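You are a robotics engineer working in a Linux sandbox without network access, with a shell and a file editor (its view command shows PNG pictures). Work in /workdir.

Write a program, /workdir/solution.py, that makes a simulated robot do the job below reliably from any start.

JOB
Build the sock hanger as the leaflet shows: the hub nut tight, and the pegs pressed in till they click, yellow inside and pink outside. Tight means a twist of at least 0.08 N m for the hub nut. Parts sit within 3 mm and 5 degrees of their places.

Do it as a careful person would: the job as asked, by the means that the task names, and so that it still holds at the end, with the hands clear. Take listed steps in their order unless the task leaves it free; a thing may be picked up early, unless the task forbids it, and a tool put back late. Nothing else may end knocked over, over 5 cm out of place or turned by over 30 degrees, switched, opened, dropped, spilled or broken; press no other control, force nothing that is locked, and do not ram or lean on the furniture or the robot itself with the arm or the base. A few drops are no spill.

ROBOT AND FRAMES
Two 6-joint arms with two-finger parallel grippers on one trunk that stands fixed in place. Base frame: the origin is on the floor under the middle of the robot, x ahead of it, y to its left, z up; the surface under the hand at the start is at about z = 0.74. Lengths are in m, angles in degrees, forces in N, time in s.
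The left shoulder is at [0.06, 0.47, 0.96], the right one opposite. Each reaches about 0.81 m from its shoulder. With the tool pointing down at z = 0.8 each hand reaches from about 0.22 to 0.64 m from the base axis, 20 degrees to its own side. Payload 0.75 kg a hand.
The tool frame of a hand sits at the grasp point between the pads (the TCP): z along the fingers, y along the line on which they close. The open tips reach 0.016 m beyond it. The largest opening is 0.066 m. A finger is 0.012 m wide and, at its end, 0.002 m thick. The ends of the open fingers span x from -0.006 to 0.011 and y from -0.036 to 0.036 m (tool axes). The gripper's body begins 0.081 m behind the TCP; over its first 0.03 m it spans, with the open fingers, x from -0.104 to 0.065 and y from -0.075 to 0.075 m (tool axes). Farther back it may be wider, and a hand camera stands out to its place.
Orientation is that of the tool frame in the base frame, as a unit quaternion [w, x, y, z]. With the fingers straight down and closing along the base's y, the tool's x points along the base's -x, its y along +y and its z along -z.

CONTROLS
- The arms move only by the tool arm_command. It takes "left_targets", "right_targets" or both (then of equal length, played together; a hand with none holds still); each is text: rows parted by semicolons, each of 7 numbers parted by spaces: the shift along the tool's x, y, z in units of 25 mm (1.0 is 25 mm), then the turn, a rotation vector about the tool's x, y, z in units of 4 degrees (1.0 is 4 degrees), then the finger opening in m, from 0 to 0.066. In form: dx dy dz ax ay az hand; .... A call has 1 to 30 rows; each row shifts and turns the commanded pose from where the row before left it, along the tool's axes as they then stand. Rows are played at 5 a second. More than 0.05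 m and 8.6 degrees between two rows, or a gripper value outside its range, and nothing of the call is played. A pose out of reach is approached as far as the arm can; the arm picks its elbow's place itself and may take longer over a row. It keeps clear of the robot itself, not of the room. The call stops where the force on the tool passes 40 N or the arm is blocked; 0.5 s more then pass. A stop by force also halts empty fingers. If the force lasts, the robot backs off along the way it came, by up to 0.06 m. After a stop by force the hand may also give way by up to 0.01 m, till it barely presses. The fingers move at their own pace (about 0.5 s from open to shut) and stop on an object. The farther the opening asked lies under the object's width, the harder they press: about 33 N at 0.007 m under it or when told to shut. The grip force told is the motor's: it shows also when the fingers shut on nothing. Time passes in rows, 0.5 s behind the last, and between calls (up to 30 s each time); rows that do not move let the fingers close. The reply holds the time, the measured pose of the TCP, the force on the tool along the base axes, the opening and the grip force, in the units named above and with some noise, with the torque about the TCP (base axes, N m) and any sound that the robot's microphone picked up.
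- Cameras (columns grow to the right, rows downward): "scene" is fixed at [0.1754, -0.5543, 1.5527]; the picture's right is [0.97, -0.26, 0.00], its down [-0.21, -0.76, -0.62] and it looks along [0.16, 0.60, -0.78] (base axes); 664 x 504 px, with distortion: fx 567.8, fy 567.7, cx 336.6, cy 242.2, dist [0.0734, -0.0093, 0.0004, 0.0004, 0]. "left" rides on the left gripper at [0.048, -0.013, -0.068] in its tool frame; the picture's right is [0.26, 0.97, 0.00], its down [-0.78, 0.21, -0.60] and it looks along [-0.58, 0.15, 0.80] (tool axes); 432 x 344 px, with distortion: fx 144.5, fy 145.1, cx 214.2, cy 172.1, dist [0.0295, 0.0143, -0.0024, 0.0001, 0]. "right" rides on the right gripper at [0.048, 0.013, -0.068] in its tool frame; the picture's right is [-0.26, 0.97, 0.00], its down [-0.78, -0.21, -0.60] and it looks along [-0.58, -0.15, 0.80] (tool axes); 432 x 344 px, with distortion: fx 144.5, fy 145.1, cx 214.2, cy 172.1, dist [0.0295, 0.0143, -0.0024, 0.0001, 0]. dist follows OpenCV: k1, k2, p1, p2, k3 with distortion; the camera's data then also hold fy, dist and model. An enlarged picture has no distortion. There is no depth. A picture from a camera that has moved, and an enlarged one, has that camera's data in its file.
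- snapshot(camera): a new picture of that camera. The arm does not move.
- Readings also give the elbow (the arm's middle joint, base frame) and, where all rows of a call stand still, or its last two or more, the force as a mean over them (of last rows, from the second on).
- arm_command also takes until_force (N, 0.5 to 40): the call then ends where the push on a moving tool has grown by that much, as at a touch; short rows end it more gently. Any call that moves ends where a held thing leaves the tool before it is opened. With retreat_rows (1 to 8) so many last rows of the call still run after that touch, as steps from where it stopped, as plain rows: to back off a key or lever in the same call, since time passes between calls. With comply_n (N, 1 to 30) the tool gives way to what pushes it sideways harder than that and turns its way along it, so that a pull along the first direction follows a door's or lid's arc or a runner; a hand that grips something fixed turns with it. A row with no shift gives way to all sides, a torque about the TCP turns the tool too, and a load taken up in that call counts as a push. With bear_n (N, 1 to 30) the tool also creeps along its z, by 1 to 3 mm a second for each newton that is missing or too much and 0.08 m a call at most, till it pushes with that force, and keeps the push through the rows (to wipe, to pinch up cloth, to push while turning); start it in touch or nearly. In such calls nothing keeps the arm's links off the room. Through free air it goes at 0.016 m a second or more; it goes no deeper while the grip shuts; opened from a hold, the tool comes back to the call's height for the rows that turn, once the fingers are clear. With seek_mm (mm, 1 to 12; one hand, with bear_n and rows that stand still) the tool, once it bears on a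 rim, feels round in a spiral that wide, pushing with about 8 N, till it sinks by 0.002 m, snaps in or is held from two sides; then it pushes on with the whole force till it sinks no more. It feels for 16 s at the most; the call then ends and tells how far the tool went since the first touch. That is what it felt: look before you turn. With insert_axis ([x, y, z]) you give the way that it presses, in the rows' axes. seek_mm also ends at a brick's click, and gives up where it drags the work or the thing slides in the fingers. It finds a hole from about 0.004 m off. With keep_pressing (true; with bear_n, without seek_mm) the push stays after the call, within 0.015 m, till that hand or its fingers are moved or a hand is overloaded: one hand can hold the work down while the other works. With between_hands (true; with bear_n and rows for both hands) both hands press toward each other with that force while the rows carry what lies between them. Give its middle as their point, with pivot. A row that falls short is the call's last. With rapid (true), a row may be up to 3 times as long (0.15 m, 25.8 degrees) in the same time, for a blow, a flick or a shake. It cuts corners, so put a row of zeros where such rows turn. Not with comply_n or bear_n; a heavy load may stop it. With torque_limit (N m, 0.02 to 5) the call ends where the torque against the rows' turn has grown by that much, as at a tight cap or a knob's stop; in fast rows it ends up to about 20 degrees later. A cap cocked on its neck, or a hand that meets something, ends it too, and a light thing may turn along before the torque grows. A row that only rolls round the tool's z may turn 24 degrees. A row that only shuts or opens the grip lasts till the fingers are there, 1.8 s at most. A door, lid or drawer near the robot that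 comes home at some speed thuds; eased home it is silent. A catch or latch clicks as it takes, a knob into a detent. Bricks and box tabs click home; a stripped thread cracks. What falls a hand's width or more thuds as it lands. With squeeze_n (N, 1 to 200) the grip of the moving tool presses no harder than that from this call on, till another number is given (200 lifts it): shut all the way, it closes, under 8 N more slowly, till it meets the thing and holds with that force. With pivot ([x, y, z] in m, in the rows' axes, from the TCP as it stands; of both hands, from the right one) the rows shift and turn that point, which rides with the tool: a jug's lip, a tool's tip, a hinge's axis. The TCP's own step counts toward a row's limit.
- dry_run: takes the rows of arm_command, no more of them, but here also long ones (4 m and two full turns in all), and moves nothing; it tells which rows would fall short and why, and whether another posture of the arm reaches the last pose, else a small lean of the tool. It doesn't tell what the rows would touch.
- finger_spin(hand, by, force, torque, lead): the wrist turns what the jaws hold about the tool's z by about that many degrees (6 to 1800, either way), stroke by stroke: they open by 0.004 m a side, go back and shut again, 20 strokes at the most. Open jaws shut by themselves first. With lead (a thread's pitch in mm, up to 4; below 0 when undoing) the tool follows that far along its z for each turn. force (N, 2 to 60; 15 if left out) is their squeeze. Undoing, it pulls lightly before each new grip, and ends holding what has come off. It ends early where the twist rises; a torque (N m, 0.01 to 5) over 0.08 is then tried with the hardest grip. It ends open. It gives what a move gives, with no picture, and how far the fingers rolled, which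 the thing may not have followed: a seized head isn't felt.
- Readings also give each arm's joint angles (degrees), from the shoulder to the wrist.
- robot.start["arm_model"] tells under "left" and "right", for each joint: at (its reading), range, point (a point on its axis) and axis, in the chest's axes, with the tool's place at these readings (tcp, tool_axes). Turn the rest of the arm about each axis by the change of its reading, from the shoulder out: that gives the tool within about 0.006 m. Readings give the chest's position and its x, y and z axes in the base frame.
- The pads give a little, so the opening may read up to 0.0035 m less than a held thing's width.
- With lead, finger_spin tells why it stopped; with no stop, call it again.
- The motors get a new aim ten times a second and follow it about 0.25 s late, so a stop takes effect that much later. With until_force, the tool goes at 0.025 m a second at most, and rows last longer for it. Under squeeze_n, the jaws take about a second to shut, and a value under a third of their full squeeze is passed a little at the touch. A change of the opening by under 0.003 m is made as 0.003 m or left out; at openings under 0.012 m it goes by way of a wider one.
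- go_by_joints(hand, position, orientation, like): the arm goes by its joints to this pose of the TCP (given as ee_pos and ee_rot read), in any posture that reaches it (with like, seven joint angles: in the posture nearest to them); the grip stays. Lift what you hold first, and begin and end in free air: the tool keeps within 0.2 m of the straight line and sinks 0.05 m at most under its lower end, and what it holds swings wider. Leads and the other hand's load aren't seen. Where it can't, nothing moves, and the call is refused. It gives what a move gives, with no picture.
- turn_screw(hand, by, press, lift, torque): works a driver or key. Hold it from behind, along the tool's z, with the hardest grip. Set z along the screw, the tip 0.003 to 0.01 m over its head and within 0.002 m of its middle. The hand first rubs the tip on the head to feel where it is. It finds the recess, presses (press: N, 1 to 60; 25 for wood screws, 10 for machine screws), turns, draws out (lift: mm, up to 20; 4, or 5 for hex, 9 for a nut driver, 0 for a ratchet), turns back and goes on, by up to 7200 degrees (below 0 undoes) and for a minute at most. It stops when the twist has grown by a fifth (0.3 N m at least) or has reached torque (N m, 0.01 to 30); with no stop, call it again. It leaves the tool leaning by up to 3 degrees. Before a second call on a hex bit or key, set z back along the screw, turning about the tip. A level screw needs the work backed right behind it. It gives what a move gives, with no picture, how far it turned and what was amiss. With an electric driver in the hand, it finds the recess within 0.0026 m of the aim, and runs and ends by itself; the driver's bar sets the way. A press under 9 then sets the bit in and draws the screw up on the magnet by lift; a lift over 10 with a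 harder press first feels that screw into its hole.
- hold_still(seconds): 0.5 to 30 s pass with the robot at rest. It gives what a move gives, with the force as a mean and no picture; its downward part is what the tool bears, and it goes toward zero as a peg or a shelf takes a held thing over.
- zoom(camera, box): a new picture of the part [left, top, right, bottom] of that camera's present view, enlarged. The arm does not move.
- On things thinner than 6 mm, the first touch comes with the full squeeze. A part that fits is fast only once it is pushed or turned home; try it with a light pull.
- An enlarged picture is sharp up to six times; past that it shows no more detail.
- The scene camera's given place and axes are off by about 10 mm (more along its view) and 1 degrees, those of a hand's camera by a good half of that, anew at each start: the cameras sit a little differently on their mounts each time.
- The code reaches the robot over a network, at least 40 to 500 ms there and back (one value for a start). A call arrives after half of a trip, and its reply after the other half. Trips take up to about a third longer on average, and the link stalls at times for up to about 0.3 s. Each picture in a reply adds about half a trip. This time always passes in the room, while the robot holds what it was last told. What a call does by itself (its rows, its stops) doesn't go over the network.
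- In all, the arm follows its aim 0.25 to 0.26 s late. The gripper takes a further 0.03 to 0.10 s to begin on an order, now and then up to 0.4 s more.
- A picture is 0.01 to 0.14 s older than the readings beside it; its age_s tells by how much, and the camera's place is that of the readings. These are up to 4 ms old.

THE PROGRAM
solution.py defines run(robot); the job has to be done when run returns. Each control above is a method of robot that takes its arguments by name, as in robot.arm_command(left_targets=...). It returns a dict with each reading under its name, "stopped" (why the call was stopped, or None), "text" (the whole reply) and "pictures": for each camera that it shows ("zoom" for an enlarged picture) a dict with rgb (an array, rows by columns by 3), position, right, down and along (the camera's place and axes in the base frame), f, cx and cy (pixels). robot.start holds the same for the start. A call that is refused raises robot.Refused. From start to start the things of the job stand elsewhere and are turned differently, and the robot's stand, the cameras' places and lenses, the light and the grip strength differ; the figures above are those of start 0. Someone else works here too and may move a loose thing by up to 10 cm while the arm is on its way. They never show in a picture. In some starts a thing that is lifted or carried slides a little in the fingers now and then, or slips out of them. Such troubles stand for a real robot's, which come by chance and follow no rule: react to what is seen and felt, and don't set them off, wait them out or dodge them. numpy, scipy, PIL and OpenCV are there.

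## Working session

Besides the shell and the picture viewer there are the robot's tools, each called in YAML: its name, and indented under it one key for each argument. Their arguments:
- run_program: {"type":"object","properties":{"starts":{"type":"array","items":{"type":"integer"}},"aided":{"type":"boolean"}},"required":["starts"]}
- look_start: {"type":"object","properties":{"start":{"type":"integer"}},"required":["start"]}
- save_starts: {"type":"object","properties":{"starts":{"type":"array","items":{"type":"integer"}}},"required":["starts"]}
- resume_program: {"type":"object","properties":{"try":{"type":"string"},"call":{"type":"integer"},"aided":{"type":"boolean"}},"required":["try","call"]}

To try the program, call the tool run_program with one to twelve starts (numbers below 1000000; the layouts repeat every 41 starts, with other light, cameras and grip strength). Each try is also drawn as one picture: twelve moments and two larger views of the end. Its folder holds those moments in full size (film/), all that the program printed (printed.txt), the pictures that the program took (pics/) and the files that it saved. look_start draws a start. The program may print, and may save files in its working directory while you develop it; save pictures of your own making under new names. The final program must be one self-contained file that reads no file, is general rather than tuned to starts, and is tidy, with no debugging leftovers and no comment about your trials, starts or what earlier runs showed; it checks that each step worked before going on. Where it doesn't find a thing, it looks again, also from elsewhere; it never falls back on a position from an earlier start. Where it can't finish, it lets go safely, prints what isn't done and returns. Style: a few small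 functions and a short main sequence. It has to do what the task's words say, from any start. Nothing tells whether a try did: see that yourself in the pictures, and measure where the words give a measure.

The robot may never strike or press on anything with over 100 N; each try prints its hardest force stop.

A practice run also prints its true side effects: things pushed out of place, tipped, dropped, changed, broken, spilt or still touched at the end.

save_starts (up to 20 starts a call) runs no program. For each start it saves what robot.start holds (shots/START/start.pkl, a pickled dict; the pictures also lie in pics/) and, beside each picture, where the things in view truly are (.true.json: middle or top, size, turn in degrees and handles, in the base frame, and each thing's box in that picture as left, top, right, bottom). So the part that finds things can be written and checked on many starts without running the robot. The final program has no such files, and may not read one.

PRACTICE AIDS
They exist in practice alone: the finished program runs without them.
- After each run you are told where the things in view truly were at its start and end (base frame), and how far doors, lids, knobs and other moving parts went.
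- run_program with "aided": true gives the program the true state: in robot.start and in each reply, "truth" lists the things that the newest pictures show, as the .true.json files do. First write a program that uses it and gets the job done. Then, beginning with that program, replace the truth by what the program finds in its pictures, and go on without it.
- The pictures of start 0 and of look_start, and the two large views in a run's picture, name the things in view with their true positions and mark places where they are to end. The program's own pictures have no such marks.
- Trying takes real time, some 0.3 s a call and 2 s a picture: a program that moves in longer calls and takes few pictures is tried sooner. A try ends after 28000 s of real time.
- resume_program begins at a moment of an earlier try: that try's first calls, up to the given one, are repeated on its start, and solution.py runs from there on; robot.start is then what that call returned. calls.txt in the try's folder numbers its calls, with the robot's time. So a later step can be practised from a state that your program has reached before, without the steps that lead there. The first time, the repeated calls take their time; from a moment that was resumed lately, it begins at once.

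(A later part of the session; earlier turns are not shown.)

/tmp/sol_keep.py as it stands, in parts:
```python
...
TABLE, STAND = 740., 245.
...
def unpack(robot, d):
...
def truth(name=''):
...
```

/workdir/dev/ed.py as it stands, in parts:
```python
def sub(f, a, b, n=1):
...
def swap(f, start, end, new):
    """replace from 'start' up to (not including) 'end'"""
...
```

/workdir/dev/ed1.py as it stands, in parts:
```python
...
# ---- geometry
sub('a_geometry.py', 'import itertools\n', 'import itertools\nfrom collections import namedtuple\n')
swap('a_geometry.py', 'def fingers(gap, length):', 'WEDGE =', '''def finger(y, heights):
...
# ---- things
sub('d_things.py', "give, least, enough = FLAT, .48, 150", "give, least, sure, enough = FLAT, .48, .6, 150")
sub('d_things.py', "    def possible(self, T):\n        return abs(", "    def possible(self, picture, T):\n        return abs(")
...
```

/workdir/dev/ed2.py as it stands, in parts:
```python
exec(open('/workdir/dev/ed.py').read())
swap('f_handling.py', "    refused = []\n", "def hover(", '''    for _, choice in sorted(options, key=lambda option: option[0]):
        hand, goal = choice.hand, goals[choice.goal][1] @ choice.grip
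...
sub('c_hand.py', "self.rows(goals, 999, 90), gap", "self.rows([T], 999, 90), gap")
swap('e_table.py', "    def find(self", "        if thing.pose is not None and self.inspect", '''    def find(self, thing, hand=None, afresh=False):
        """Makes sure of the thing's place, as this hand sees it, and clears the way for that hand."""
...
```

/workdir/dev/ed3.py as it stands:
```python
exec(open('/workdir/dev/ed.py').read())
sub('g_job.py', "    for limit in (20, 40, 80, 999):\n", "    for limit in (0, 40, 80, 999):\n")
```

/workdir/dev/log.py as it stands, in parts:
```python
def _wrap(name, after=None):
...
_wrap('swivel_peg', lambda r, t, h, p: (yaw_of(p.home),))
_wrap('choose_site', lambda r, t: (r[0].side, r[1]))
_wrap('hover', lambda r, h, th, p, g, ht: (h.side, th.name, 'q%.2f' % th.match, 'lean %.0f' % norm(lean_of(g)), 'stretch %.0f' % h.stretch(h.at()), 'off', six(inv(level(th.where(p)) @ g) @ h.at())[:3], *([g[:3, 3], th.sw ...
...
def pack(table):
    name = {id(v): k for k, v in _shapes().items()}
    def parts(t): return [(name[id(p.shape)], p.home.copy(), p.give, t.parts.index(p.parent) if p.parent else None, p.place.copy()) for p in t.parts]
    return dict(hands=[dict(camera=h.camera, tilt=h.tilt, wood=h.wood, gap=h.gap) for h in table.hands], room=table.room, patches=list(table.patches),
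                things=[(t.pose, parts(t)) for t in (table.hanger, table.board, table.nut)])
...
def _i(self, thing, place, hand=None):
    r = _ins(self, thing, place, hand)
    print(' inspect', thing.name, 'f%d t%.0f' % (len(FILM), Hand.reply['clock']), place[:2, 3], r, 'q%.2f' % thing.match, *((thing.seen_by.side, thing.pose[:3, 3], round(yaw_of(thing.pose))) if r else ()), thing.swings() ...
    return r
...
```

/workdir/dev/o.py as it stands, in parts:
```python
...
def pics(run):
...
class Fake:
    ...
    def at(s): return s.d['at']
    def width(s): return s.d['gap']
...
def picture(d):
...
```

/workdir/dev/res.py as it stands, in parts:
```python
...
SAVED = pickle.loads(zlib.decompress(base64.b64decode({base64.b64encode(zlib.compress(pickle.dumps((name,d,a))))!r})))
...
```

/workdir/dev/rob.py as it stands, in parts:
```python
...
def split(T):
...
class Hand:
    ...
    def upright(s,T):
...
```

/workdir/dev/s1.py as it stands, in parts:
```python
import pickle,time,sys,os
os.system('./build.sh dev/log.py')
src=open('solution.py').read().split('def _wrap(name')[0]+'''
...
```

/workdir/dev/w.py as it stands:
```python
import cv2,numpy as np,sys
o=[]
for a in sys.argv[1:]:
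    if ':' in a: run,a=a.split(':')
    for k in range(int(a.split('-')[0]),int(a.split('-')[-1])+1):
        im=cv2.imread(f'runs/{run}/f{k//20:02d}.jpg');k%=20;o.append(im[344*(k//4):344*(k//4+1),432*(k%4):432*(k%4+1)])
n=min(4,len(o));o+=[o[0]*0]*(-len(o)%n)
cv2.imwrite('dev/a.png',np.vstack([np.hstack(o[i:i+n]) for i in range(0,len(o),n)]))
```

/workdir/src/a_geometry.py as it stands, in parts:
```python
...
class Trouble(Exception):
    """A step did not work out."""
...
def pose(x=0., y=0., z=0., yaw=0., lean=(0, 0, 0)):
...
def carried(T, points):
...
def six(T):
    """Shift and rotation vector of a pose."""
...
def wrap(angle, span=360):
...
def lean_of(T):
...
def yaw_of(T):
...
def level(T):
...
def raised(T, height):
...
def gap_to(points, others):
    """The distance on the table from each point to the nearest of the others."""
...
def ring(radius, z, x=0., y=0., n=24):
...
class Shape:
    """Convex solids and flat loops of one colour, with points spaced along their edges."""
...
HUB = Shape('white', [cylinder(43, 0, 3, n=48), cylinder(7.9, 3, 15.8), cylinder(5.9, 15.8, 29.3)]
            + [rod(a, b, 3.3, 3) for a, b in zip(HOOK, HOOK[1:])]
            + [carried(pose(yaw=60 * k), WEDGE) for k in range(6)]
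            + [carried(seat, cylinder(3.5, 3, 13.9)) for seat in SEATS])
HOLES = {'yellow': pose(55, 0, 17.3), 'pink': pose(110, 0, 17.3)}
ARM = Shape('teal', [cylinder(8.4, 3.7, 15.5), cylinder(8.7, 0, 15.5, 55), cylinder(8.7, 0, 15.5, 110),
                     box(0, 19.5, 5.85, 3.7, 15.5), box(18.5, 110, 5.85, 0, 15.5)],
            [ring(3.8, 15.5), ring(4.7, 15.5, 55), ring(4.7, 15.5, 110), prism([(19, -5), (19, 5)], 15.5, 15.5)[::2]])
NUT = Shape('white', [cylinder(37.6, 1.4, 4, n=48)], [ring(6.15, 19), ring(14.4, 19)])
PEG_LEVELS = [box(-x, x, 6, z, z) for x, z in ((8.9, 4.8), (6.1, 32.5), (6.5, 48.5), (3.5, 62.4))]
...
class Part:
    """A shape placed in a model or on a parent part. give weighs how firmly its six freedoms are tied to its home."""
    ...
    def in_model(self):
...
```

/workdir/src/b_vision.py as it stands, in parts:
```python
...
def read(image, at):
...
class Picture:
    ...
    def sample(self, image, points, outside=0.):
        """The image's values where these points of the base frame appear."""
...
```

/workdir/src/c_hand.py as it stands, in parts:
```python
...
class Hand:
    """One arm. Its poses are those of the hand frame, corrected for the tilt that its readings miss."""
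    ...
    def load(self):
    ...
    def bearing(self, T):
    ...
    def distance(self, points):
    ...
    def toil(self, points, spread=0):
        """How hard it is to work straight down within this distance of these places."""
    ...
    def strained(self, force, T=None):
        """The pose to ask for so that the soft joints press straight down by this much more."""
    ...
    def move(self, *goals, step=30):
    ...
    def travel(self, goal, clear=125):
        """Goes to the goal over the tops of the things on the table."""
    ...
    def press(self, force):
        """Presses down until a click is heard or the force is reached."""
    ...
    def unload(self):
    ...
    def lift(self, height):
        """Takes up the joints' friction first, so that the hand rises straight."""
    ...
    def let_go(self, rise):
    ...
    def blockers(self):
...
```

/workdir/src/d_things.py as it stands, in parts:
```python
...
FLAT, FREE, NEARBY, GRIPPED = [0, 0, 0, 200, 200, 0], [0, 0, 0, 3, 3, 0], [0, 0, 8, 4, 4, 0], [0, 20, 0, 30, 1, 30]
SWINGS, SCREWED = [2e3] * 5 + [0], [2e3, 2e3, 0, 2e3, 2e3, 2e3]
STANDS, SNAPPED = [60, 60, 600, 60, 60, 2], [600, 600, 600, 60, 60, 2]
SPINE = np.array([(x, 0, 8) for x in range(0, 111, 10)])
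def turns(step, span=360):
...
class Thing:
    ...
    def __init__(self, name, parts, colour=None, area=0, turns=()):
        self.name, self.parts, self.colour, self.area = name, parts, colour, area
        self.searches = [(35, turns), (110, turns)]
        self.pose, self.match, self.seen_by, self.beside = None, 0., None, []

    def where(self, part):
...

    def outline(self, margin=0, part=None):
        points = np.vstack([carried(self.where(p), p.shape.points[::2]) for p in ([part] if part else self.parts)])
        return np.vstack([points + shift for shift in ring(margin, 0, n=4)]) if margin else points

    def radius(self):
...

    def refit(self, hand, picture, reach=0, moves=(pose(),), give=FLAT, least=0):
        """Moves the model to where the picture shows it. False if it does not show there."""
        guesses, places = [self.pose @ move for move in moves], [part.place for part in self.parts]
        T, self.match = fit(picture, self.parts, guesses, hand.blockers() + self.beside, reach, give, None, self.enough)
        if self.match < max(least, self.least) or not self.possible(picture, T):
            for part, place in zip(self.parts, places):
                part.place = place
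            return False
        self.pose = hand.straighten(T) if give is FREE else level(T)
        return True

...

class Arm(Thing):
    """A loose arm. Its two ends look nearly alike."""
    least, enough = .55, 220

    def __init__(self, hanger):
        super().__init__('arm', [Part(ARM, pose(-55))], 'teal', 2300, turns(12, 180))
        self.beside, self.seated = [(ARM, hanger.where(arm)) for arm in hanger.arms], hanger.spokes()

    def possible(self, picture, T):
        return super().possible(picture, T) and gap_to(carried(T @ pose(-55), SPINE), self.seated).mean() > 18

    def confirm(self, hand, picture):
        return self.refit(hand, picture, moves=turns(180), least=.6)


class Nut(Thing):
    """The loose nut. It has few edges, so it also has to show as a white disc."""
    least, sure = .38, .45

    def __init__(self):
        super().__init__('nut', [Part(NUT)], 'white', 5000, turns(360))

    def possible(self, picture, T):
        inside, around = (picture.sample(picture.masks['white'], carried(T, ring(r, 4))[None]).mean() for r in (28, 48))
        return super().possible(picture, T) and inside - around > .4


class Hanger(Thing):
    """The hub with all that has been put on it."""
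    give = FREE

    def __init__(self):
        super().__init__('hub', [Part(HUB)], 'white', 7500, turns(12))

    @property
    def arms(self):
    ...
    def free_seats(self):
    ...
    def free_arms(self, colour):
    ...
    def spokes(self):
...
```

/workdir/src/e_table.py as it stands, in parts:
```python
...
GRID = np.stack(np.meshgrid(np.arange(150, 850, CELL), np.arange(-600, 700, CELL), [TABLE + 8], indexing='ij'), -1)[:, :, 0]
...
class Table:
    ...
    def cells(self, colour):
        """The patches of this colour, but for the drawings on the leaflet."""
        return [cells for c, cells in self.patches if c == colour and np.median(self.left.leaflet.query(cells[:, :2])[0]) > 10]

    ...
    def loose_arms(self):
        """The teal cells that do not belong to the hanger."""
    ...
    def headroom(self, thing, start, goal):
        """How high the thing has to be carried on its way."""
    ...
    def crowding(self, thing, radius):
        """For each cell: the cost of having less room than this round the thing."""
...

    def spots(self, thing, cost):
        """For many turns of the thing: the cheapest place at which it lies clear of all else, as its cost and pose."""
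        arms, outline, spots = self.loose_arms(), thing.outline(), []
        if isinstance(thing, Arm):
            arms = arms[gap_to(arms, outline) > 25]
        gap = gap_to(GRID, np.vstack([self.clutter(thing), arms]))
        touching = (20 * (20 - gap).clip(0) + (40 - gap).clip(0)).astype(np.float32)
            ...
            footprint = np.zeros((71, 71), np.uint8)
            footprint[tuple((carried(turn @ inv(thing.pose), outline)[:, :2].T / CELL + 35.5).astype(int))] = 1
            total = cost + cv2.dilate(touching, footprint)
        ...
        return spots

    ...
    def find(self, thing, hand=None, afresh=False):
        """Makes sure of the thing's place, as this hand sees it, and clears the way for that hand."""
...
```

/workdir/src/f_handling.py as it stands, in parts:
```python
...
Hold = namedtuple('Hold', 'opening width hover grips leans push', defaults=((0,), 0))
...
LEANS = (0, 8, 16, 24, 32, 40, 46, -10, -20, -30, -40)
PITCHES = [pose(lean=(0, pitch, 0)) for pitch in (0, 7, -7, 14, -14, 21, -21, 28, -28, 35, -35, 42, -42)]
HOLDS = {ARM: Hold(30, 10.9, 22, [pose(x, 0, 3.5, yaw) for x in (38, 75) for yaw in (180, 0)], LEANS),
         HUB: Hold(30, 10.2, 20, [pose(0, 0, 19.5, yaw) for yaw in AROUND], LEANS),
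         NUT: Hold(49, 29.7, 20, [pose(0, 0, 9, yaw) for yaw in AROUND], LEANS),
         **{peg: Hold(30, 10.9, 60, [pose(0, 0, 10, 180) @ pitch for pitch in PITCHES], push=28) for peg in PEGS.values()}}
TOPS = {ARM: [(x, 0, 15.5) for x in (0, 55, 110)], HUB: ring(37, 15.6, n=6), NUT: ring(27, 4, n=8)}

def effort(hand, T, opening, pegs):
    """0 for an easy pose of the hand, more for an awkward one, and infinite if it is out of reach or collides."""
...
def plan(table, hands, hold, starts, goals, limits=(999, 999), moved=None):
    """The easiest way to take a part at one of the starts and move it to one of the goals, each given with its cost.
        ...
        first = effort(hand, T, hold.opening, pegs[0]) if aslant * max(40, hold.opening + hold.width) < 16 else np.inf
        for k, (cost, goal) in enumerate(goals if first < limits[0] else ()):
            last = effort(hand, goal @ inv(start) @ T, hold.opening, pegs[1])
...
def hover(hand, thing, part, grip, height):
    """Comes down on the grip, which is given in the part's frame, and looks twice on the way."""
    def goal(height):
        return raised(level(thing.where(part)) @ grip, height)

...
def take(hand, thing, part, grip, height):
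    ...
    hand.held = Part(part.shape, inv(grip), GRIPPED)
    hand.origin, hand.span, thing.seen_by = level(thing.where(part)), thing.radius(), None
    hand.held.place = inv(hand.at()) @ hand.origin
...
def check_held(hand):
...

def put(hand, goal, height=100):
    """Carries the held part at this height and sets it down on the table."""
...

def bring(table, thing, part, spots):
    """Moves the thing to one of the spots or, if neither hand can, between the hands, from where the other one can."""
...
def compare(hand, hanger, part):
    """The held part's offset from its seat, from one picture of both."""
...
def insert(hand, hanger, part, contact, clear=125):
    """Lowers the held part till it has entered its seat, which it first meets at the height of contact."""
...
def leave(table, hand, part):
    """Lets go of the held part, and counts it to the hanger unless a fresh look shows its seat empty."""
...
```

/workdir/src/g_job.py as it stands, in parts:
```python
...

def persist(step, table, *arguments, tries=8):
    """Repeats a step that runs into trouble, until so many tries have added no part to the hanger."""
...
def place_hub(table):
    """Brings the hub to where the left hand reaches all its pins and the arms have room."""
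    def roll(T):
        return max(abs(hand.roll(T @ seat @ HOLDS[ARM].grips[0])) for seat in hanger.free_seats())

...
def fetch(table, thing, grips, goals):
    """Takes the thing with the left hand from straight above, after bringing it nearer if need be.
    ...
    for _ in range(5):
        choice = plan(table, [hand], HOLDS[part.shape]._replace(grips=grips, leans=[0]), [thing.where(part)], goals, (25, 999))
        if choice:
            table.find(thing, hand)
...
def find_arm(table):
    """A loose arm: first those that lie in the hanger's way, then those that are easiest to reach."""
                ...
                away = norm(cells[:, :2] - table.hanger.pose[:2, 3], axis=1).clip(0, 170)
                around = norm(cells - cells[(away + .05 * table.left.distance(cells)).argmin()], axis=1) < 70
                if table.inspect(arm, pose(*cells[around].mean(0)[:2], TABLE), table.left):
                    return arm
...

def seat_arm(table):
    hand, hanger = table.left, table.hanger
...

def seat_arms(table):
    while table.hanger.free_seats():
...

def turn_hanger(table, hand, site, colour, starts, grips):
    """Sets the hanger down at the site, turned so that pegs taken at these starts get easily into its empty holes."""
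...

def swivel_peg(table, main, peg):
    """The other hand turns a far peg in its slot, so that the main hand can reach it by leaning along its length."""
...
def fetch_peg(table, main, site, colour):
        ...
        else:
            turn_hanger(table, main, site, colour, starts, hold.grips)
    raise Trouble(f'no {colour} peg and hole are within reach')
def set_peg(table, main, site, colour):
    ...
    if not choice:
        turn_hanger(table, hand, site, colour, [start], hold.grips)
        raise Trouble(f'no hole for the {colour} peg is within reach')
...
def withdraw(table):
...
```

View /workdir/dev/a.png

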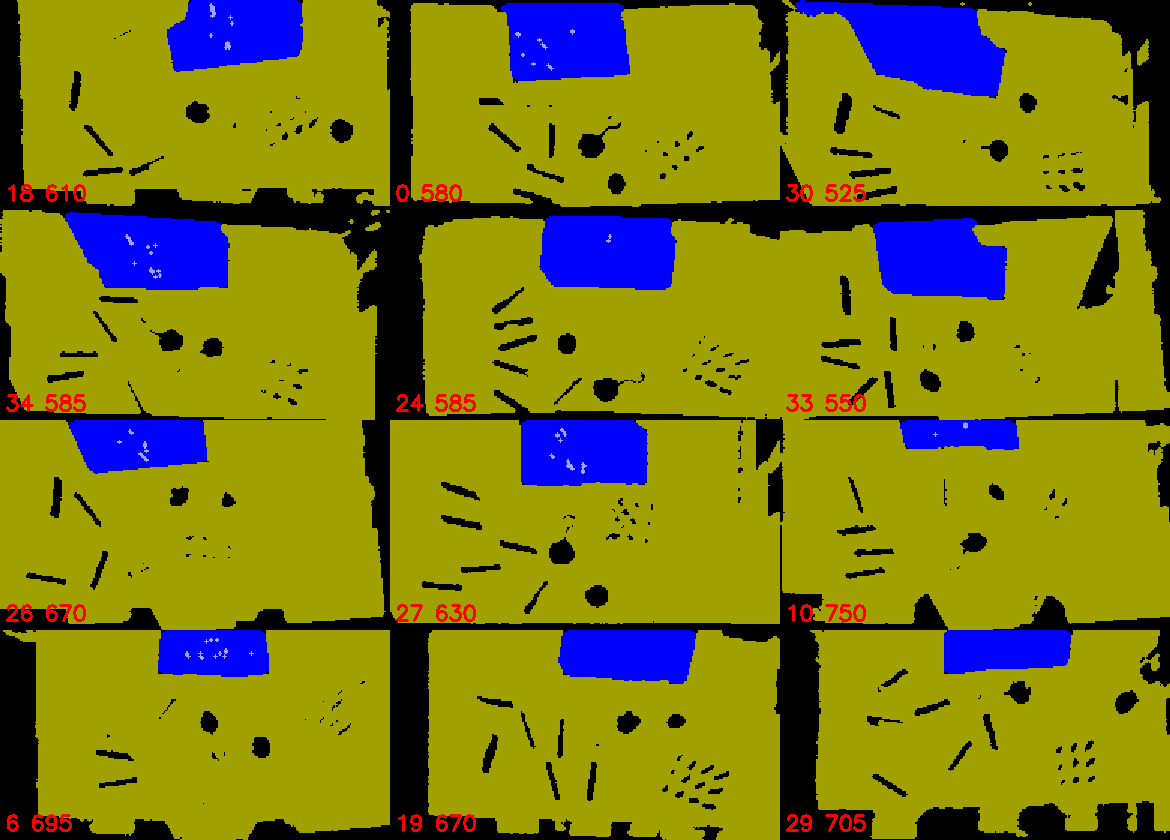

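```bash
cd /workdir; python - <<'E'
exec(open('/workdir/dev/ed.py').read())
sub('e_table.py','query(cells[:, :2])[0]) > 10]','query(cells[:, :2])[0]) > 5]')
# --- shapes of a tumbled arm
sub('a_geometry.py','''NUT = Shape(''','''ROLLS = {ARM: 0, **{Shape('teal', [carried(pose(z=z, lean=(roll, 0, 0)) @ pose(z=-7.75), solid) for solid in ARM.solids], loops): roll
                    for roll, z, loops in ((90, 8.7, ()), (-90, 8.7, ()),
                                           (180, 7.75, [ring(3.8, 11.8), ring(3.5, 15.5, 55), ring(3.5, 15.5, 110)]))}}
NUT = Shape(''')
sub('d_things.py','''SWINGS, SCREWED =''','''ASLANT, SWINGS, SCREWED = [0, 0, 0, 2, 1, 0],''')
sub('d_things.py','''        self.pose, self.match, self.seen_by, self.beside = None, 0., None, []
''','''        self.pose, self.match, self.seen_by, self.beside = None, 0., None, []
''')
sub('d_things.py','''    def outline(self, margin''','''    def upright(self, part):
        return self.pose @ level(part.in_model())

    def outline(self, margin''')
sub('d_things.py','''    def refit(self, hand, picture, reach=0, moves=(pose(),), give=FLAT, least=0):
        """Moves''','''    def settled(self, T):
        return level(T)

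    def hinders(self, points):
        """Whether something that lies beside the thing is under these points."""
        return False

    def refit(self, hand, picture, reach=0, moves=(pose(),), give=FLAT, least=0):
        """Moves''')
sub('d_things.py','if give is FREE else level(T)','if give is FREE else self.settled(T)')
swap('d_things.py','class Arm(','class Nut(','''class Arm(Thing):
    """A loose arm. Its two ends look nearly alike, and once it has dropped it may lie on any side, or aslant."""
    least, sure, enough = .55, .5, 220

    def __init__(self, hanger):
        super().__init__('arm', [Part(ARM, pose(-55))], 'teal', 2300, turns(12, 180))
        self.beside, self.seated = [(ARM, hanger.where(arm)) for arm in hanger.arms], hanger.spokes()
        self.neighbours = np.zeros((0, 3))

    def possible(self, picture, T):
        apart = gap_to(carried(T @ pose(-55), SPINE), self.seated).mean() > 14
        return abs(T[2, 3] - TABLE) < 40 and norm(lean_of(T)) < 35 and apart

    def settled(self, T):
        return T if norm(lean_of(T)) > 4 else level(T)

    def hinders(self, points):
        return gap_to(points, carried(self.pose, self.neighbours)).min() < 7

    def confirm(self, hand, picture):
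        def trial(shape, give):
            guesses = [level(self.pose) @ turn for turn in turns(180)]
            T, match = fit(picture, [Part(shape, part.home)], guesses, hand.blockers() + self.beside, 0, give, None, self.enough)
            return match - .05 * (shape is not ARM) - .08 * (give is ASLANT), shape, T

        part = self.parts[0]
        _, part.shape, self.pose = max((trial(shape, give) for shape in ROLLS for give in (FLAT, ASLANT)), key=lambda t: t[0])
        found = self.refit(hand, picture, least=.6)
        own = cv2.dilate(picture.outline([(part.shape, inv(picture.eye) @ self.where(part))]), np.ones((9, 9)))
        around = np.array([[(x, y, 12) for x in range(-40, 41, 2)] for y in range(-30, 31, 2) if abs(y) > 11])
        self.neighbours = around[picture.sample(picture.masks['teal'] & (own == 0), carried(self.pose, around)) > .9]
        return found


''')
# --- table
sub('e_table.py','''    def spots(self, thing, cost):
        """For many turns of the thing: the cheapest place at which it lies clear of all else, as its cost and pose."""
        arms, outline, spots = self.loose_arms(), thing.outline(), []
        if isinstance(thing, Arm):
            arms = arms[gap_to(arms, outline) > 25]
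''','''    def spots(self, thing, cost, beside=np.zeros((0, 3))):
        """For many turns of the thing: the cheapest place, with its cost, at which it and the points beside it lie clear."""
        arms, outline, spots = self.loose_arms(), thing.outline(), []
        if isinstance(thing, Arm):
            arms = arms[gap_to(arms, outline) > 25]
        outline = np.vstack([carried(inv(thing.pose), outline), beside])
''')
sub('e_table.py','carried(turn @ inv(thing.pose), outline)','carried(turn, outline)')
# --- handling
sub('f_handling.py','''HOLDS = {ARM: Hold(30, 10.9, 22, [pose(x, 0, 3.5, yaw) for x in (38, 75) for yaw in (180, 0)], LEANS),
''','''ARM_GRIPS = [pose(x, 0, 3.5, yaw) for x in (38, 75) for yaw in (180, 0)]
HOLDS = {**{shape: Hold(30, 14.7 if roll % 180 else 10.9, 22, ARM_GRIPS, LEANS) for shape, roll in ROLLS.items()},
''')
sub('f_handling.py','TOPS = {ARM: [(x, 0, 15.5) for x in (0, 55, 110)], HUB: ring(37, 15.6, n=6), NUT: ring(27, 4, n=8)}',
 'TOPS = {**dict.fromkeys(ROLLS, [(x, 0, 15.5) for x in (0, 55, 110)]), HUB: ring(37, 15.6, n=6), NUT: ring(27, 4, n=8)}')
sub('f_handling.py','''        for k, (cost, goal) in enumerate(goals if first''','''        if moved and moved.hinders(carried(T, [(0, side * (hold.opening / 2 + 2), 0) for side in (1, -1)])):
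            first += 26
        for k, (cost, goal) in enumerate(goals if first''')
sub('f_handling.py','raised(level(thing.where(part)) @ grip, height)','raised(thing.upright(part) @ grip, height)')
sub('f_handling.py','= level(thing.where(part)), thing.radius(), None','= thing.upright(part), thing.radius(), None')
swap('f_handling.py','def put(','def bring(','''def set_down(hand, goal, height):
    """Carries the held part at this height and lowers it till it meets the table."""
    goal = goal @ inv(hand.held.home)
    hand.travel(raised(goal, min(height, 25)), goal[2, 3] + height - TABLE)
    check_held(hand)
    for depth in range(0, 21, 4):
        hand.move(raised(goal, -depth), step=4)
        if hand.at()[2, 3] > goal[2, 3] - depth + 3:
            return


def put(hand, goal, height=100):
    set_down(hand, pose(*goal[:2, 3], hand.origin[2, 3], yaw_of(goal)), height)
    hand.let_go(40)


def drag(table, hands, thing, part):
    """Slides a thing that cannot be gripped to an easier place, with the tips of the shut fingers pressed on its top."""
    away = norm(GRID - thing.pose[:3, 3], axis=2)
    cost = np.minimum(*(hand.toil(GRID, 35) for hand in table.hands)) + table.crowding(thing, 45) + 4 * (away - 70).clip(0)
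    spots = [spot for _, spot in table.spots(thing, 3 * cost)]
    spot = min(spots, key=lambda spot: abs(wrap(yaw_of(spot) - yaw_of(thing.pose))))
    shift, start = pose(*(spot - thing.pose)[:2, 3]), thing.where(part)
    hold = Hold(0, 0, 22, [pose(*top, yaw) for top in TOPS[part.shape] for yaw in range(0, 360, 30)], LEANS)
    choice = plan(table, hands, hold, [start], [(0, shift @ start)], moved=thing)
    if not choice:
        raise Trouble(f'the {thing.name} is out of reach')
    hand = choice.hand
    table.find(thing, hand)
    hand.gap = 0
    hover(hand, thing, part, choice.grip, hold.hover)
    hand.press(hand.load() + 6)
    hand.move(shift @ hand.at(), step=5)
    hand.lift(40)
    thing.pose, thing.seen_by = shift @ thing.pose, None


''')
# --- job
sub('g_job.py','''        choice = plan(table, [hand], HOLDS[part.shape]._replace(grips=grips, leans=[0]), [thing.where(part)], goals, (25, 999))
''','''        hold = HOLDS[part.shape]._replace(grips=grips, leans=[0])
        choice = plan(table, [hand], hold, [thing.where(part)], goals, (25, 999), thing)
''')
sub('g_job.py','''                around = norm(cells - cells[(away + .05 * table.left.distance(cells)).argmin()], axis=1) < 70
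''','''                cost = away + .05 * table.left.distance(cells) + .5 * (STAND + 40 - cells[:, 0]).clip(0)
                around = norm(cells - cells[cost.argmin()], axis=1) < 70
''')
swap('g_job.py','def seat_arm(','def seat_arms(','''def roll_over(table, arm):
    """Stands an arm that lies on its side or back on an edge, and wipes it off the fingers: it tips a quarter turn."""
    hand, part = table.left, arm.parts[0]
    way = -np.sign(ROLLS[part.shape])
    under_hand = np.array([(x, -y * way, 0) for x in range(-85, 86, 10) for y in range(0, 151, 10)])
    cost = (abs(hand.distance(GRID) - 560) - 60).clip(0) + (STAND + 130 - GRID[..., 0]).clip(0) + table.crowding(arm, 70)
    spots = [(cost, spot) for cost, spot in table.spots(arm, cost, under_hand)
             if abs(wrap(yaw_of(spot) + 90 * way - hand.bearing(spot))) < 65]
    goals = [(cost, spot @ part.home @ pose(z=9, lean=(TIPPED * way, 0, 0))) for cost, spot in spots]
    goal = goals[fetch(table, arm, [raised(grip, 5.5) for grip in ARM_GRIPS], goals)][1]
    set_down(hand, goal, 115)
    hand.unload()
    hand.grip(hand.width() + 5)
    hand.held = None
    hand.move(pose(*30 * goal[:2, 2]) @ hand.at(), step=2)
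    hand.lift(60)


def seat_arm(table):
    hand, hanger = table.left, table.hanger
    place_hub(table)
    arm, others, seats = find_arm(table), table.loose_arms(), hanger.free_seats()
    if arm.parts[0].shape is ARM:
        others = others[gap_to(others, carried(arm.where(arm.parts[0]), SPINE)) > 30]
        goals = [(5 * max(0, 40 - gap_to(carried(hanger.pose @ seat, SPINE), others).min()), hanger.pose @ seat) for seat in seats]
        part = Part(ARM, seats[fetch(table, arm, ARM_GRIPS[:1], goals)], SWINGS)
    else:
        roll_over(table, arm)
    if arm.parts[0].shape is not ARM:
        raise Trouble('an arm was not lying on its feet')
    height = insert(hand, hanger, part, 10.2, 8 + table.headroom(arm, arm.pose, hanger.pose))
    hand.move(raised(hand.at(), -1.5 - height), step=2.5)
    if compare(hand, hanger, part)[2] > 2.5:
        raise Trouble('the arm does not go down on its pin')
    leave(table, hand, part)


''')
sub('g_job.py','seat @ HOLDS[ARM].grips[0]','seat @ ARM_GRIPS[0]')
sub('g_job.py','def persist(','TIPPED = 52\n\n\ndef persist(')
swap('g_job.py','def turn_hanger(','def swivel_peg(','''def turn_hanger(table, hand, site, colour, starts, hold):
    """Sets the hanger down at the site, turned so that pegs taken at these starts get easily into its empty holes."""
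    def holes(spot):
        return [spot @ arm.home @ HOLES[colour] for arm in hanger.free_arms(colour)]

    def cost(spot):
        pegs = np.vstack([table.pegs(hanger), carried(spot @ inv(hanger.pose), table.pegs(table.board))])
        taking = [min(effort(hand, start @ grip, hold.opening, pegs) for start in starts) + norm(lean_of(grip)) / 2
                  for grip in hold.grips]
        setting = [[effort(hand, hand.strained(10, hole @ grip), hold.opening, pegs) for grip in hold.grips] for hole in holes(spot)]
        totals = np.add(taking, setting).min(1)
        return 2 * totals.clip(0, 40).sum() + min(totals.min(), 200)

    def works(spot):
        before, hanger.pose = hanger.pose, spot
        choice = plan(table, [hand], hold, starts, [(0, hole) for hole in holes(spot)])
        hanger.pose = before
        return bool(choice)

    hanger = table.hanger
    spots = [pose(*site[:2], hanger.pose[2, 3]) @ turn for turn in turns(10)]
    spots = sorted((spot for spot in spots if norm(six(inv(hanger.pose) @ spot)[[0, 1, 5]]) > 20), key=cost)[:18]
    bring(table, hanger, hanger.handle, [(cost(spot) + 200 * (not works(spot)), spot) for spot in spots])


''')
sub('g_job.py','colour, starts, hold.grips)','colour, starts, hold)')
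sub('g_job.py','colour, [start], hold.grips)','colour, [start], hold)')
# --- dev
s=open('dev/log.py').read()
s=s.replace("wood=h.wood, gap=h.gap)","wood=h.wood, gap=h.gap, leaflet=h.leaflet)")
s=s.replace("if thing.name == 'hub' and thing.arms else '')","if thing.name == 'hub' and thing.arms else (ROLLS[thing.parts[0].shape], lean_of(thing.pose)[:2], len(thing.neighbours)) if thing.name == 'arm' and r else '')")
s=s.replace("_wrap('choose_site'","_wrap('roll_over', lambda r, t, a: (truth('arm'),))\n_wrap('set_down', lambda r, h, g, ht: (six(inv(g) @ h.at() @ h.held.home), 'F%.0f' % h.load()))\n_wrap('choose_site'")
s+='''_sk = Hand.skirt
def _k(self, a, b, r):
    w = _sk(self, a, b, r)
    if len(w) > 2: print('   skirt', self.side, round(r), *[T[:2, 3] for T in w])
    return w
Hand.skirt = _k
'''
open('dev/log.py','w').write(s)
E
cat > dev/t1.py <<'E'
exec(open('/workdir/dev/o.py').read())
import re
fit=_fit
rows=[]
for run in sys.argv[1:]:
    P=pickle.load(open(f'/workdir/runs/{run}/pics.pkl','rb'))
    for l in open(f'/workdir/runs/{run}/log.txt'):
        m=re.match(r' inspect arm f(\d+) t\d+ \[.*?\] True q(\S+) \w+ \[(.*?)\] (\S+)',l)
        if not m: continue
        d=[p for p in P if p['frame']<int(m[1])][-1]; d=dict(d,rgb=cv2.imdecode(d['rgb'],1)); p=picture(d); T0=pose(*map(float,m[3].split()),float(m[4]))
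        t0=time.time(); q=[fit(p,[Part(s,pose(-55))],[T0@t for t in turns(180)],Fake(d).blockers(),0,g,None,220) for s in ROLLS for g in (FLAT,ASLANT)]
        Q=np.array([x[1] for x in q]); print(run,m[1],m[2],(Q*100).round().astype(int),'margin %.2f %.2f'%(Q[0]-max(Q[2::2].max()-.05,Q[3::2].max()-.13),Q[0]-Q[1]+.08),lean_of(q[1][0])[:2],'%.1fs'%(time.time()-t0),flush=True)
E
(python dev/t1.py 041_start{0,10,26,27,30,33} > /tmp/t1a.txt &  python dev/t1.py 041_start{34,6,24,18,29,19} > /tmp/t1b.txt; wait); cat /tmp/t1a.txt /tmp/t1b.txt | awk '{print}' | sort -t'n' -k1 | cut -c1-130
```

```text
041_start0 106 0.94 [94 93 46 48 47 46 89 89] margin 0.10 0.09 [0.4 0. ] 0.4s
041_start0 21 0.93 [90 89 39 37 53 31 72 72] margin 0.23 0.09 [ 0.3 -0.8] 0.4s
041_start0 37 0.71 [65 67 34 33 35 34 72 67] margin -0.02 0.05 [-0.9  0.2] 0.4s
041_start0 53 0.95 [94 93 42 44 38 38 79 79] margin 0.20 0.09 [0.6 0.3] 0.4s
041_start0 69 0.82 [79 75 51 51 41 35 67 68] margin 0.17 0.12 [-0.7  0.7] 0.4s
041_start0 73 0.72 [70 74 31 37 35 28 72 74] margin 0.04 0.05 [-1.6 -0.2] 0.4s
041_start0 90 0.90 [90 90 36 36 40 40 76 75] margin 0.19 0.08 [ 0.3 -0.2] 0.4s
041_start10 119 0.80 [78 77 43 42 38 45 69 72] margin 0.13 0.08 [0.2 0.2] 0.5s
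041_start10 18 0.94 [93 93 50 53 33 41 77 76] margin 0.21 0.08 [0.5 0.2] 0.4s
041_start10 37 0.88 [87 89 48 48 49 48 70 67] margin 0.23 0.06 [-0.3  0.6] 0.4s
041_start10 41 0.77 [78 79 39 39 48 50 72 73] margin 0.10 0.07 [ 0.2 -0.8] 0.4s
041_start10 60 0.93 [91 91 44 43 42 42 75 76] margin 0.21 0.08 [-0.3 -0.3] 0.4s
041_start10 80 0.92 [91 91 43 42 46 49 86 86] margin 0.10 0.08 [-0.1 -0.5] 0.4s
041_start10 99 0.94 [94 92 44 39 49 48 79 79] margin 0.20 0.10 [ 0.3 -0.3] 0.4s
041_start18 102 0.88 [87 87 50 45 38 39 84 87] margin 0.08 0.08 [-0.3 -0.6] 0.5s
041_start18 122 0.91 [91 91 44 45 43 45 71 72] margin 0.25 0.08 [ 0.5 -0.5] 0.5s
041_start18 126 0.94 [92 93 44 43 50 45 69 71] margin 0.28 0.07 [0.4 0.3] 0.5s
041_start18 21 0.92 [92 92 42 44 43 42 78 79] margin 0.19 0.08 [-0.2  0.2] 0.4s
041_start18 41 0.76 [78 78 36 39 36 38 67 68] margin 0.16 0.08 [-0.3  0.3] 0.4s
041_start18 47 0.94 [93 93 40 41 42 42 76 74] margin 0.22 0.08 [0.4 0.3] 0.4s
041_start18 66 0.87 [82 82 42 34 36 36 70 72] margin 0.17 0.08 [-0.  -0.1] 0.5s
041_start18 85 0.90 [86 85 33 32 41 37 72 72] margin 0.19 0.09 [-0.3  0.1] 0.5s
041_start19 115 0.94 [93 93 38 39 47 48 77 77] margin 0.21 0.08 [ 0.  -0.2] 0.4s
041_start19 28 0.86 [83 82 57 54 58 55 72 72] margin 0.16 0.09 [0.2 0.7] 0.5s
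041_start19 32 0.93 [90 92 40 41 38 42 78 78] margin 0.18 0.06 [0.4 0.5] 0.5s
041_start19 48 0.90 [88 89 45 35 52 40 74 72] margin 0.19 0.07 [ 1. -0.] 0.5s
041_start19 65 0.96 [94 94 53 38 43 39 79 75] margin 0.20 0.08 [ 0.4 -0.1] 0.5s
041_start19 81 0.89 [87 92 32 58 34 62 69 71] margin 0.23 0.03 [ 1.  -0.4] 0.5s
041_start19 97 0.94 [92 93 45 36 52 55 76 79] margin 0.20 0.06 [0.5 0.3] 0.5s
041_start24 114 0.89 [87 88 40 42 43 40 69 70] margin 0.23 0.07 [0.7 0.3] 0.4s
041_start24 23 0.93 [91 91 49 48 51 54 73 74] margin 0.23 0.08 [0.2 0. ] 0.4s
041_start24 40 0.69 [66 81 49 40 46 45 61 70] margin 0.09 -0.07 [1.5 1.1] 0.4s
041_start24 44 0.89 [87 87 50 53 50 50 69 69] margin 0.23 0.08 [ 0.5 -0.2] 0.4s
041_start24 61 0.91 [89 89 38 39 44 45 71 72] margin 0.23 0.08 [-0.   0.2] 0.4s
041_start24 82 0.90 [87 87 39 43 44 42 70 71] margin 0.22 0.08 [-0.1  0.3] 0.4s
041_start24 98 0.91 [88 88 37 37 37 35 69 72] margin 0.24 0.08 [ 0.1 -0.3] 0.4s
041_start26 105 0.94 [94 94 49 37 51 51 76 77] margin 0.22 0.07 [-0.3  0.1] 0.4s
041_start26 121 0.85 [84 89 41 48 54 55 63 71] margin 0.26 0.03 [-0.8 -0.1] 0.4s
041_start26 24 0.93 [89 90 39 41 35 35 73 74] margin 0.21 0.06 [0.3 0.3] 0.5s
041_start26 40 0.95 [93 93 39 36 41 40 75 76] margin 0.23 0.08 [0.4 0. ] 0.4s
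041_start26 58 0.91 [89 86 42 45 44 42 77 84] margin 0.17 0.11 [-0.7 -0.7] 0.4s
041_start26 62 0.98 [91 93 39 41 48 49 72 74] margin 0.25 0.06 [ 0.7 -0.1] 0.4s
041_start26 78 0.95 [95 95 42 43 48 49 75 76] margin 0.25 0.08 [0.1 0.2] 0.4s
041_start26 85 0.96 [94 94 48 41 47 49 75 75] margin 0.24 0.08 [0.2 0.3] 0.4s
041_start26 89 0.96 [96 97 47 47 46 50 77 77] margin 0.24 0.07 [0.2 0.2] 0.4s
041_start27 104 0.94 [93 93 37 38 42 42 75 76] margin 0.23 0.08 [ 0.1 -0.3] 0.4s
041_start27 19 0.93 [91 91 38 36 49 52 81 81] margin 0.15 0.08 [-0.  -0.2] 0.4s
041_start27 37 0.96 [93 93 37 39 40 40 76 77] margin 0.23 0.09 [0.3 0. ] 0.4s
041_start27 54 0.92 [90 90 36 53 35 31 75 76] margin 0.20 0.07 [0.4 0.5] 0.4s
041_start27 71 0.94 [93 92 40 34 49 52 84 84] margin 0.14 0.09 [-0.2  0.1] 0.4s
041_start27 88 0.91 [90 90 51 51 50 50 74 72] margin 0.21 0.08 [ 0.5 -0.4] 0.5s
041_start29 108 0.84 [83 89 49 45 49 47 68 69] margin 0.21 0.03 [ 1.1 -0.2] 0.5s
041_start29 112 0.89 [86 86 42 32 42 45 73 74] margin 0.18 0.07 [-0.2 -0.2] 0.5s
041_start29 129 0.93 [91 93 51 45 49 44 67 70] margin 0.29 0.06 [-0.6  0.4] 0.5s
041_start29 131 0.90 [90 90 37 48 44 49 69 70] margin 0.26 0.08 [-0.2  0.3] 0.5s
041_start29 135 0.91 [88 89 44 47 43 45 74 75] margin 0.20 0.07 [-0.5  0.2] 0.5s
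041_start29 36 0.92 [86 87 39 40 39 40 71 71] margin 0.20 0.07 [-0.1  0.2] 0.5s
041_start29 53 0.86 [84 83 46 45 36 44 65 74] margin 0.23 0.09 [0.4 0.5] 0.4s
041_start29 70 0.91 [90 90 42 42 46 47 73 73] margin 0.22 0.08 [-0.2 -0.2] 0.5s
041_start29 86 0.91 [89 87 43 38 47 46 73 73] margin 0.21 0.10 [ 0.4 -0.1] 0.5s
041_start29 90 0.92 [92 93 50 43 55 56 73 67] margin 0.24 0.07 [0.8 0.8] 0.5s
041_start30 105 0.85 [83 86 50 51 50 51 67 67] margin 0.21 0.05 [0.2 0.7] 0.5s
041_start30 123 0.94 [91 91 32 33 36 36 73 75] margin 0.23 0.08 [ 0.3 -0.2] 0.5s
041_start30 19 0.91 [89 91 37 36 36 32 72 73] margin 0.22 0.06 [0.3 0.2] 0.4s
041_start30 35 0.87 [83 88 44 36 38 39 74 78] margin 0.14 0.04 [ 0.8 -0.5] 0.5s
041_start30 39 0.84 [83 83 34 33 31 35 68 68] margin 0.20 0.08 [0.4 0.2] 0.5s
041_start30 46 0.88 [87 87 44 44 45 46 71 74] margin 0.20 0.07 [-0.2  0.2] 0.5s
041_start30 53 0.82 [82 78 40 32 36 35 66 66] margin 0.21 0.11 [0.  0.2] 0.5s
041_start30 71 0.89 [88 88 38 39 32 41 83 83] margin 0.10 0.08 [-0.3  0.1] 0.5s
041_start30 88 0.92 [90 90 36 37 32 31 74 76] margin 0.21 0.08 [ 0.2 -0.2] 0.5s
041_start33 113 0.94 [92 92 36 36 38 38 74 75] margin 0.23 0.07 [0.1 0.1] 0.5s
041_start33 133 0.84 [83 78 60 62 60 60 70 73] margin 0.18 0.13 [-0.4  1. ] 0.5s
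041_start33 137 0.95 [94 94 37 37 35 35 77 77] margin 0.22 0.08 [0.1 0.2] 0.5s
041_start33 26 0.93 [92 91 38 35 34 33 76 78] margin 0.21 0.09 [0.8 0.6] 0.5s
041_start33 43 0.91 [91 85 37 41 55 40 73 75] margin 0.23 0.14 [0.5 0.1] 0.5s
041_start33 47 0.90 [89 89 37 53 58 41 70 70] margin 0.24 0.08 [0.5 0.3] 0.5s
041_start33 64 0.84 [86 86 36 39 38 41 77 79] margin 0.14 0.08 [-0.3 -0.4] 0.5s
041_start33 68 0.89 [87 90 49 49 51 51 72 71] margin 0.20 0.05 [ 0.4 -0.2] 0.5s
041_start33 93 0.92 [91 91 35 34 36 39 75 76] margin 0.21 0.08 [ 0.2 -0.1] 0.5s
041_start34 106 0.91 [91 91 41 41 48 48 74 74] margin 0.22 0.08 [-0.2  0. ] 0.4s
041_start34 20 0.85 [83 84 53 54 54 53 65 66] margin 0.23 0.07 [-0.3  1.2] 0.4s
041_start34 24 0.94 [94 93 36 36 38 39 76 76] margin 0.23 0.09 [0.4 0.3] 0.4s
041_start34 40 0.95 [95 94 39 42 41 41 75 75] margin 0.25 0.09 [0.2 0. ] 0.4s
041_start34 56 0.92 [90 89 49 49 55 55 71 71] margin 0.24 0.09 [-0.5 -0.8] 0.4s
041_start34 74 0.92 [92 92 40 43 37 31 76 75] margin 0.21 0.08 [ 0.3 -0.4] 0.4s
041_start34 90 0.95 [94 94 56 38 41 32 77 77] margin 0.23 0.08 [ 0.1 -0. ] 0.4s
041_start6 101 0.95 [93 92 33 33 41 37 77 77] margin 0.21 0.09 [ 0.4 -0.3] 0.4s
041_start6 117 0.93 [93 92 39 40 46 40 72 73] margin 0.26 0.09 [ 0.4 -0.4] 0.4s
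041_start6 121 0.94 [91 92 51 48 53 52 76 73] margin 0.20 0.07 [-0.   0.1] 0.4s
041_start6 26 0.92 [86 88 40 38 34 43 75 74] margin 0.16 0.06 [0.1 0.7] 0.4s
041_start6 42 0.94 [94 95 38 36 42 43 79 77] margin 0.20 0.07 [0.2 0.1] 0.4s
041_start6 48 0.93 [92 87 33 33 36 38 74 75] margin 0.23 0.12 [-0.4  0.5] 0.4s
041_start6 64 0.87 [85 87 41 41 34 42 68 69] margin 0.23 0.06 [-0.9 -0.8] 0.4s
041_start6 68 0.77 [71 84 34 44 41 41 70 78] margin 0.05 -0.05 [-1.3 -1.4] 0.4s
041_start6 85 0.95 [94 93 36 37 37 37 74 77] margin 0.25 0.09 [-0.  -0.1] 0.4s
```

```bash
cd /workdir; python - <<'E'
exec(open('/workdir/dev/ed.py').read())
sub('g_job.py','''    hand, part = table.left, arm.parts[0]
    way = -np.sign(ROLLS[part.shape])
''','''    hand, part, side = table.left, arm.parts[0], arm.parts[0].shape
    way = -np.sign(ROLLS[side])
''')
sub('g_job.py','''    set_down(hand, goal, 115)
''','''    if part.shape is not side:
        raise Trouble('the arm lies otherwise than it seemed')
    set_down(hand, goal, 115)
''')
E
cat > dev/e20.py <<'E'
def run(robot):
    name, d, a = SAVED; table = unpack(robot, d)
    try: persist(seat_arms, table, tries=5)
    except Trouble as trouble: print(f'Not finished: {trouble}.')
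    print(truth('arm'))
    withdraw(table)
E
python dev/res.py 041_start29 592 dev/e20.py
```

```text
041_start29 seat_arm 592
```

resume_program:
  try: "041_start29"
  call: 592
  aided: true

```text
start 29: the program ran to its end; ended at 1423 s after 339 calls; force stops 0; side effects: none; picture: runs/042_start29/film.png
truly, at the start (base frame, m): hanger hub middle [0.647, -0.064, 0.755], turned 5.0 degrees; hanger arm middle [0.347, 0.331, 0.748], turned -123.0 degrees; hanger arm middle [0.611, 0.182, 0.748], turned -71.0 degrees; hanger arm middle [0.515, -0.015, 0.748], turned 12.0 degrees; hanger arm middle [0.711, 0.318, 0.748], turned -53.0 degrees; hanger arm middle [0.564, 0.345, 0.748], turned 81.0 degrees; hanger arm middle [0.437, 0.096, 0.748], turned -38.0 degrees; yellow hanger peg middle [0.438, -0.235, 0.783], turned 4.0 degrees; pink hanger peg middle [0.445, -0.327, 0.783], turned 4.0 degrees; yellow hanger peg middle [0.338, -0.242, 0.783], turned 4.0 degrees; pink hanger peg middle [0.345, -0.334, 0.783], turned 4.0 degrees; yellow hanger peg middle [0.342, -0.288, 0.783], turned 4.0 degrees; pink hanger peg middle [0.385, -0.193, 0.783], turned 4.0 degrees; yellow hanger peg middle [0.392, -0.285, 0.783], turned 4.0 degrees; pink hanger peg middle [0.395, -0.331, 0.783], turned 4.0 degrees; yellow hanger peg middle [0.335, -0.197, 0.783], turned 4.0 degrees
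truly, at the end (base frame, m): hanger hub middle [0.394, 0.224, 0.755], turned 105.0 degrees; hanger arm middle [0.415, 0.317, 0.748], turned 108.0 degrees; hanger arm middle [0.52, 0.216, 0.748], turned -15.0 degrees; hanger arm middle [0.354, -0.05, 0.749], turned 85.0 degrees; hanger arm middle [0.381, 0.178, 0.748], turned -135.0 degrees; hanger arm middle [0.498, 0.297, 0.748], turned 46.0 degrees; hanger arm middle [0.463, 0.157, 0.748], turned -73.0 degrees; yellow hanger peg middle [0.438, -0.235, 0.783], turned 4.0 degrees; pink hanger peg middle [0.445, -0.327, 0.783], turned 4.0 degrees; yellow hanger peg middle [0.338, -0.242, 0.783], turned 4.0 degrees; pink hanger peg middle [0.345, -0.334, 0.783], turned 4.0 degrees; yellow hanger peg middle [0.342, -0.288, 0.783], turned 4.0 degrees; pink hanger peg middle [0.385, -0.193, 0.783], turned 4.0 degrees; yellow hanger peg middle [0.392, -0.285, 0.783], turned 4.0 degrees; pink hanger peg middle [0.395, -0.331, 0.783], turned 4.0 degrees; yellow hanger peg middle [0.335, -0.197, 0.783], turned 4.0 degrees
an arm was not lying on its feet; trying again
no loose arm is to be seen; trying again
no loose arm is to be seen; trying again
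no loose arm is to be seen; trying again
Not finished: no loose arm is to be seen.
[('hanger arm', array([415., 317., 748.]), 108.0, 0), ('hanger arm', array([520., 216., 748.]), -15.0, 0), ('hanger arm', array([354., -50., 749.]), 85.0, 90), ('hanger arm', array([381., 178., 748.]), -135.0, 0), ('hanger arm', array([498., 297., 748.]), 46.0, 0), ('hanger arm', array([463., 157., 748.]), -73.0, 0)]
cpu 35 frames 75 pictures 101
```

```bash
cd /workdir; cat runs/042_start29/log.txt | cut -c1-220 | head -50; python dev/w.py 042_start29:3-30
```

```text
== seat_arm call 594 t907
 inspect hub f3 t918 [440.6 239.9] True q0.79 left [441.2 239.8 740.5] -163 [ 2.5  1.2  0.8 -0.1 -0.8]
 inspect arm f13 t936 [380.3 234.5] True q0.78 left [359.3 222.  752. ] -138 (180, array([0., 0.]), 41)
  hover f15 t950 left arm q0.73 lean 0 stretch 401 off [-0.7  0.9  0.4]
  take f15 t959 left arm [397.  260.1 751.9] q0.73 gap 10.7 lean 0 [ 0.7 -1.3 -0.1]
  set_down f15 t973 [-0.5 10.4 -7.6 -0.3  0.3 -0.3] F7
  roll_over f15 t984 [('hanger arm', array([415., 317., 748.]), 108.0, 0), ('hanger arm', array([520., 216., 748.]), -15.0, 0), ('hanger arm', array([354., -50., 749.]), 85.0, 90), ('hanger arm', array([381., 178., 748.]
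an arm was not lying on its feet; trying again
== seat_arm call 642 t984
 inspect hub f18 t993 [441.2 239.8] True q0.82 left [441.  239.8 740.8] -163 [ 2.6  1.2  0.8 -0.2 -0.8]
 inspect arm f20 t1009 [362.8 -23.6] False q0.45 
 inspect arm f22 t1013 [359.9 -86.5] False q0.46 
 inspect arm f24 t1050 [359.  -17.4] False q0.46 
 inspect arm f26 t1054 [355.8 -79. ] False q0.50 
 inspect arm f28 t1089 [359.1 -19.3] False q0.54 
 inspect arm f30 t1093 [356.3 -80.3] False q0.48 
no loose arm is to be seen; trying again
== seat_arm call 714 t1093
 inspect hub f33 t1102 [441.  239.8] True q0.82 left [441.1 239.8 740.7] -163 [ 2.6  1.2  0.7 -0.1 -0.8]
 inspect arm f35 t1118 [362.3 -18.2] False q0.47 
 inspect arm f37 t1122 [358.6 -81.1] False q0.45 
 inspect arm f39 t1159 [358.5 -18.2] False q0.49 
 inspect arm f41 t1163 [355.1 -78.8] False q0.47 
 inspect arm f43 t1197 [358.9 -16. ] False q0.50 
 inspect arm f45 t1201 [356.  -77.6] False q0.47 
no loose arm is to be seen; trying again
== seat_arm call 786 t1201
 inspect hub f48 t1211 [441.1 239.8] True q0.82 left [440.9 240.  740.4] -163 [ 2.6  1.2  0.8 -0.1 -0.8]
 inspect arm f50 t1227 [362.5 -19.3] False q0.50 
 inspect arm f52 t1231 [358.5 -83.5] False q0.49 
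 inspect arm f54 t1268 [358.4 -17.3] False q0.46 
 inspect arm f56 t1272 [355.  -78.4] False q0.43 
 inspect arm f58 t1306 [359.  -16.5] False q0.49 
 inspect arm f60 t1310 [355.9 -77.9] False q0.47 
no loose arm is to be seen; trying again
== seat_arm call 858 t1310
 inspect hub f63 t1319 [440.9 240. ] True q0.82 left [441.1 239.8 740.6] -163 [ 2.6  1.2  0.9 -0.2 -0.8]
 inspect arm f65 t1335 [362.9 -24.1] False q0.49 
 inspect arm f67 t1339 [360.4 -86. ] False q0.48 
 inspect arm f69 t1376 [358.6 -19. ] False q0.47 
 inspect arm f71 t1379 [355.4 -80.3] False q0.48 
 inspect arm f73 t1413 [359.2 -17. ] False q0.51 
 inspect arm f75 t1417 [356.5 -78.1] False q0.49 
Not finished: no loose arm is to be seen.
[('hanger arm', array([415., 317., 748.]), 108.0, 0), ('hanger arm', array([520., 216., 748.]), -15.0, 0), ('hanger arm', array([354., -50., 749.]), 85.0, 90), ('hanger arm', array([381., 178., 748.]), -135.0, 0), ('hang
cpu 35 frames 75 pictures 101
```

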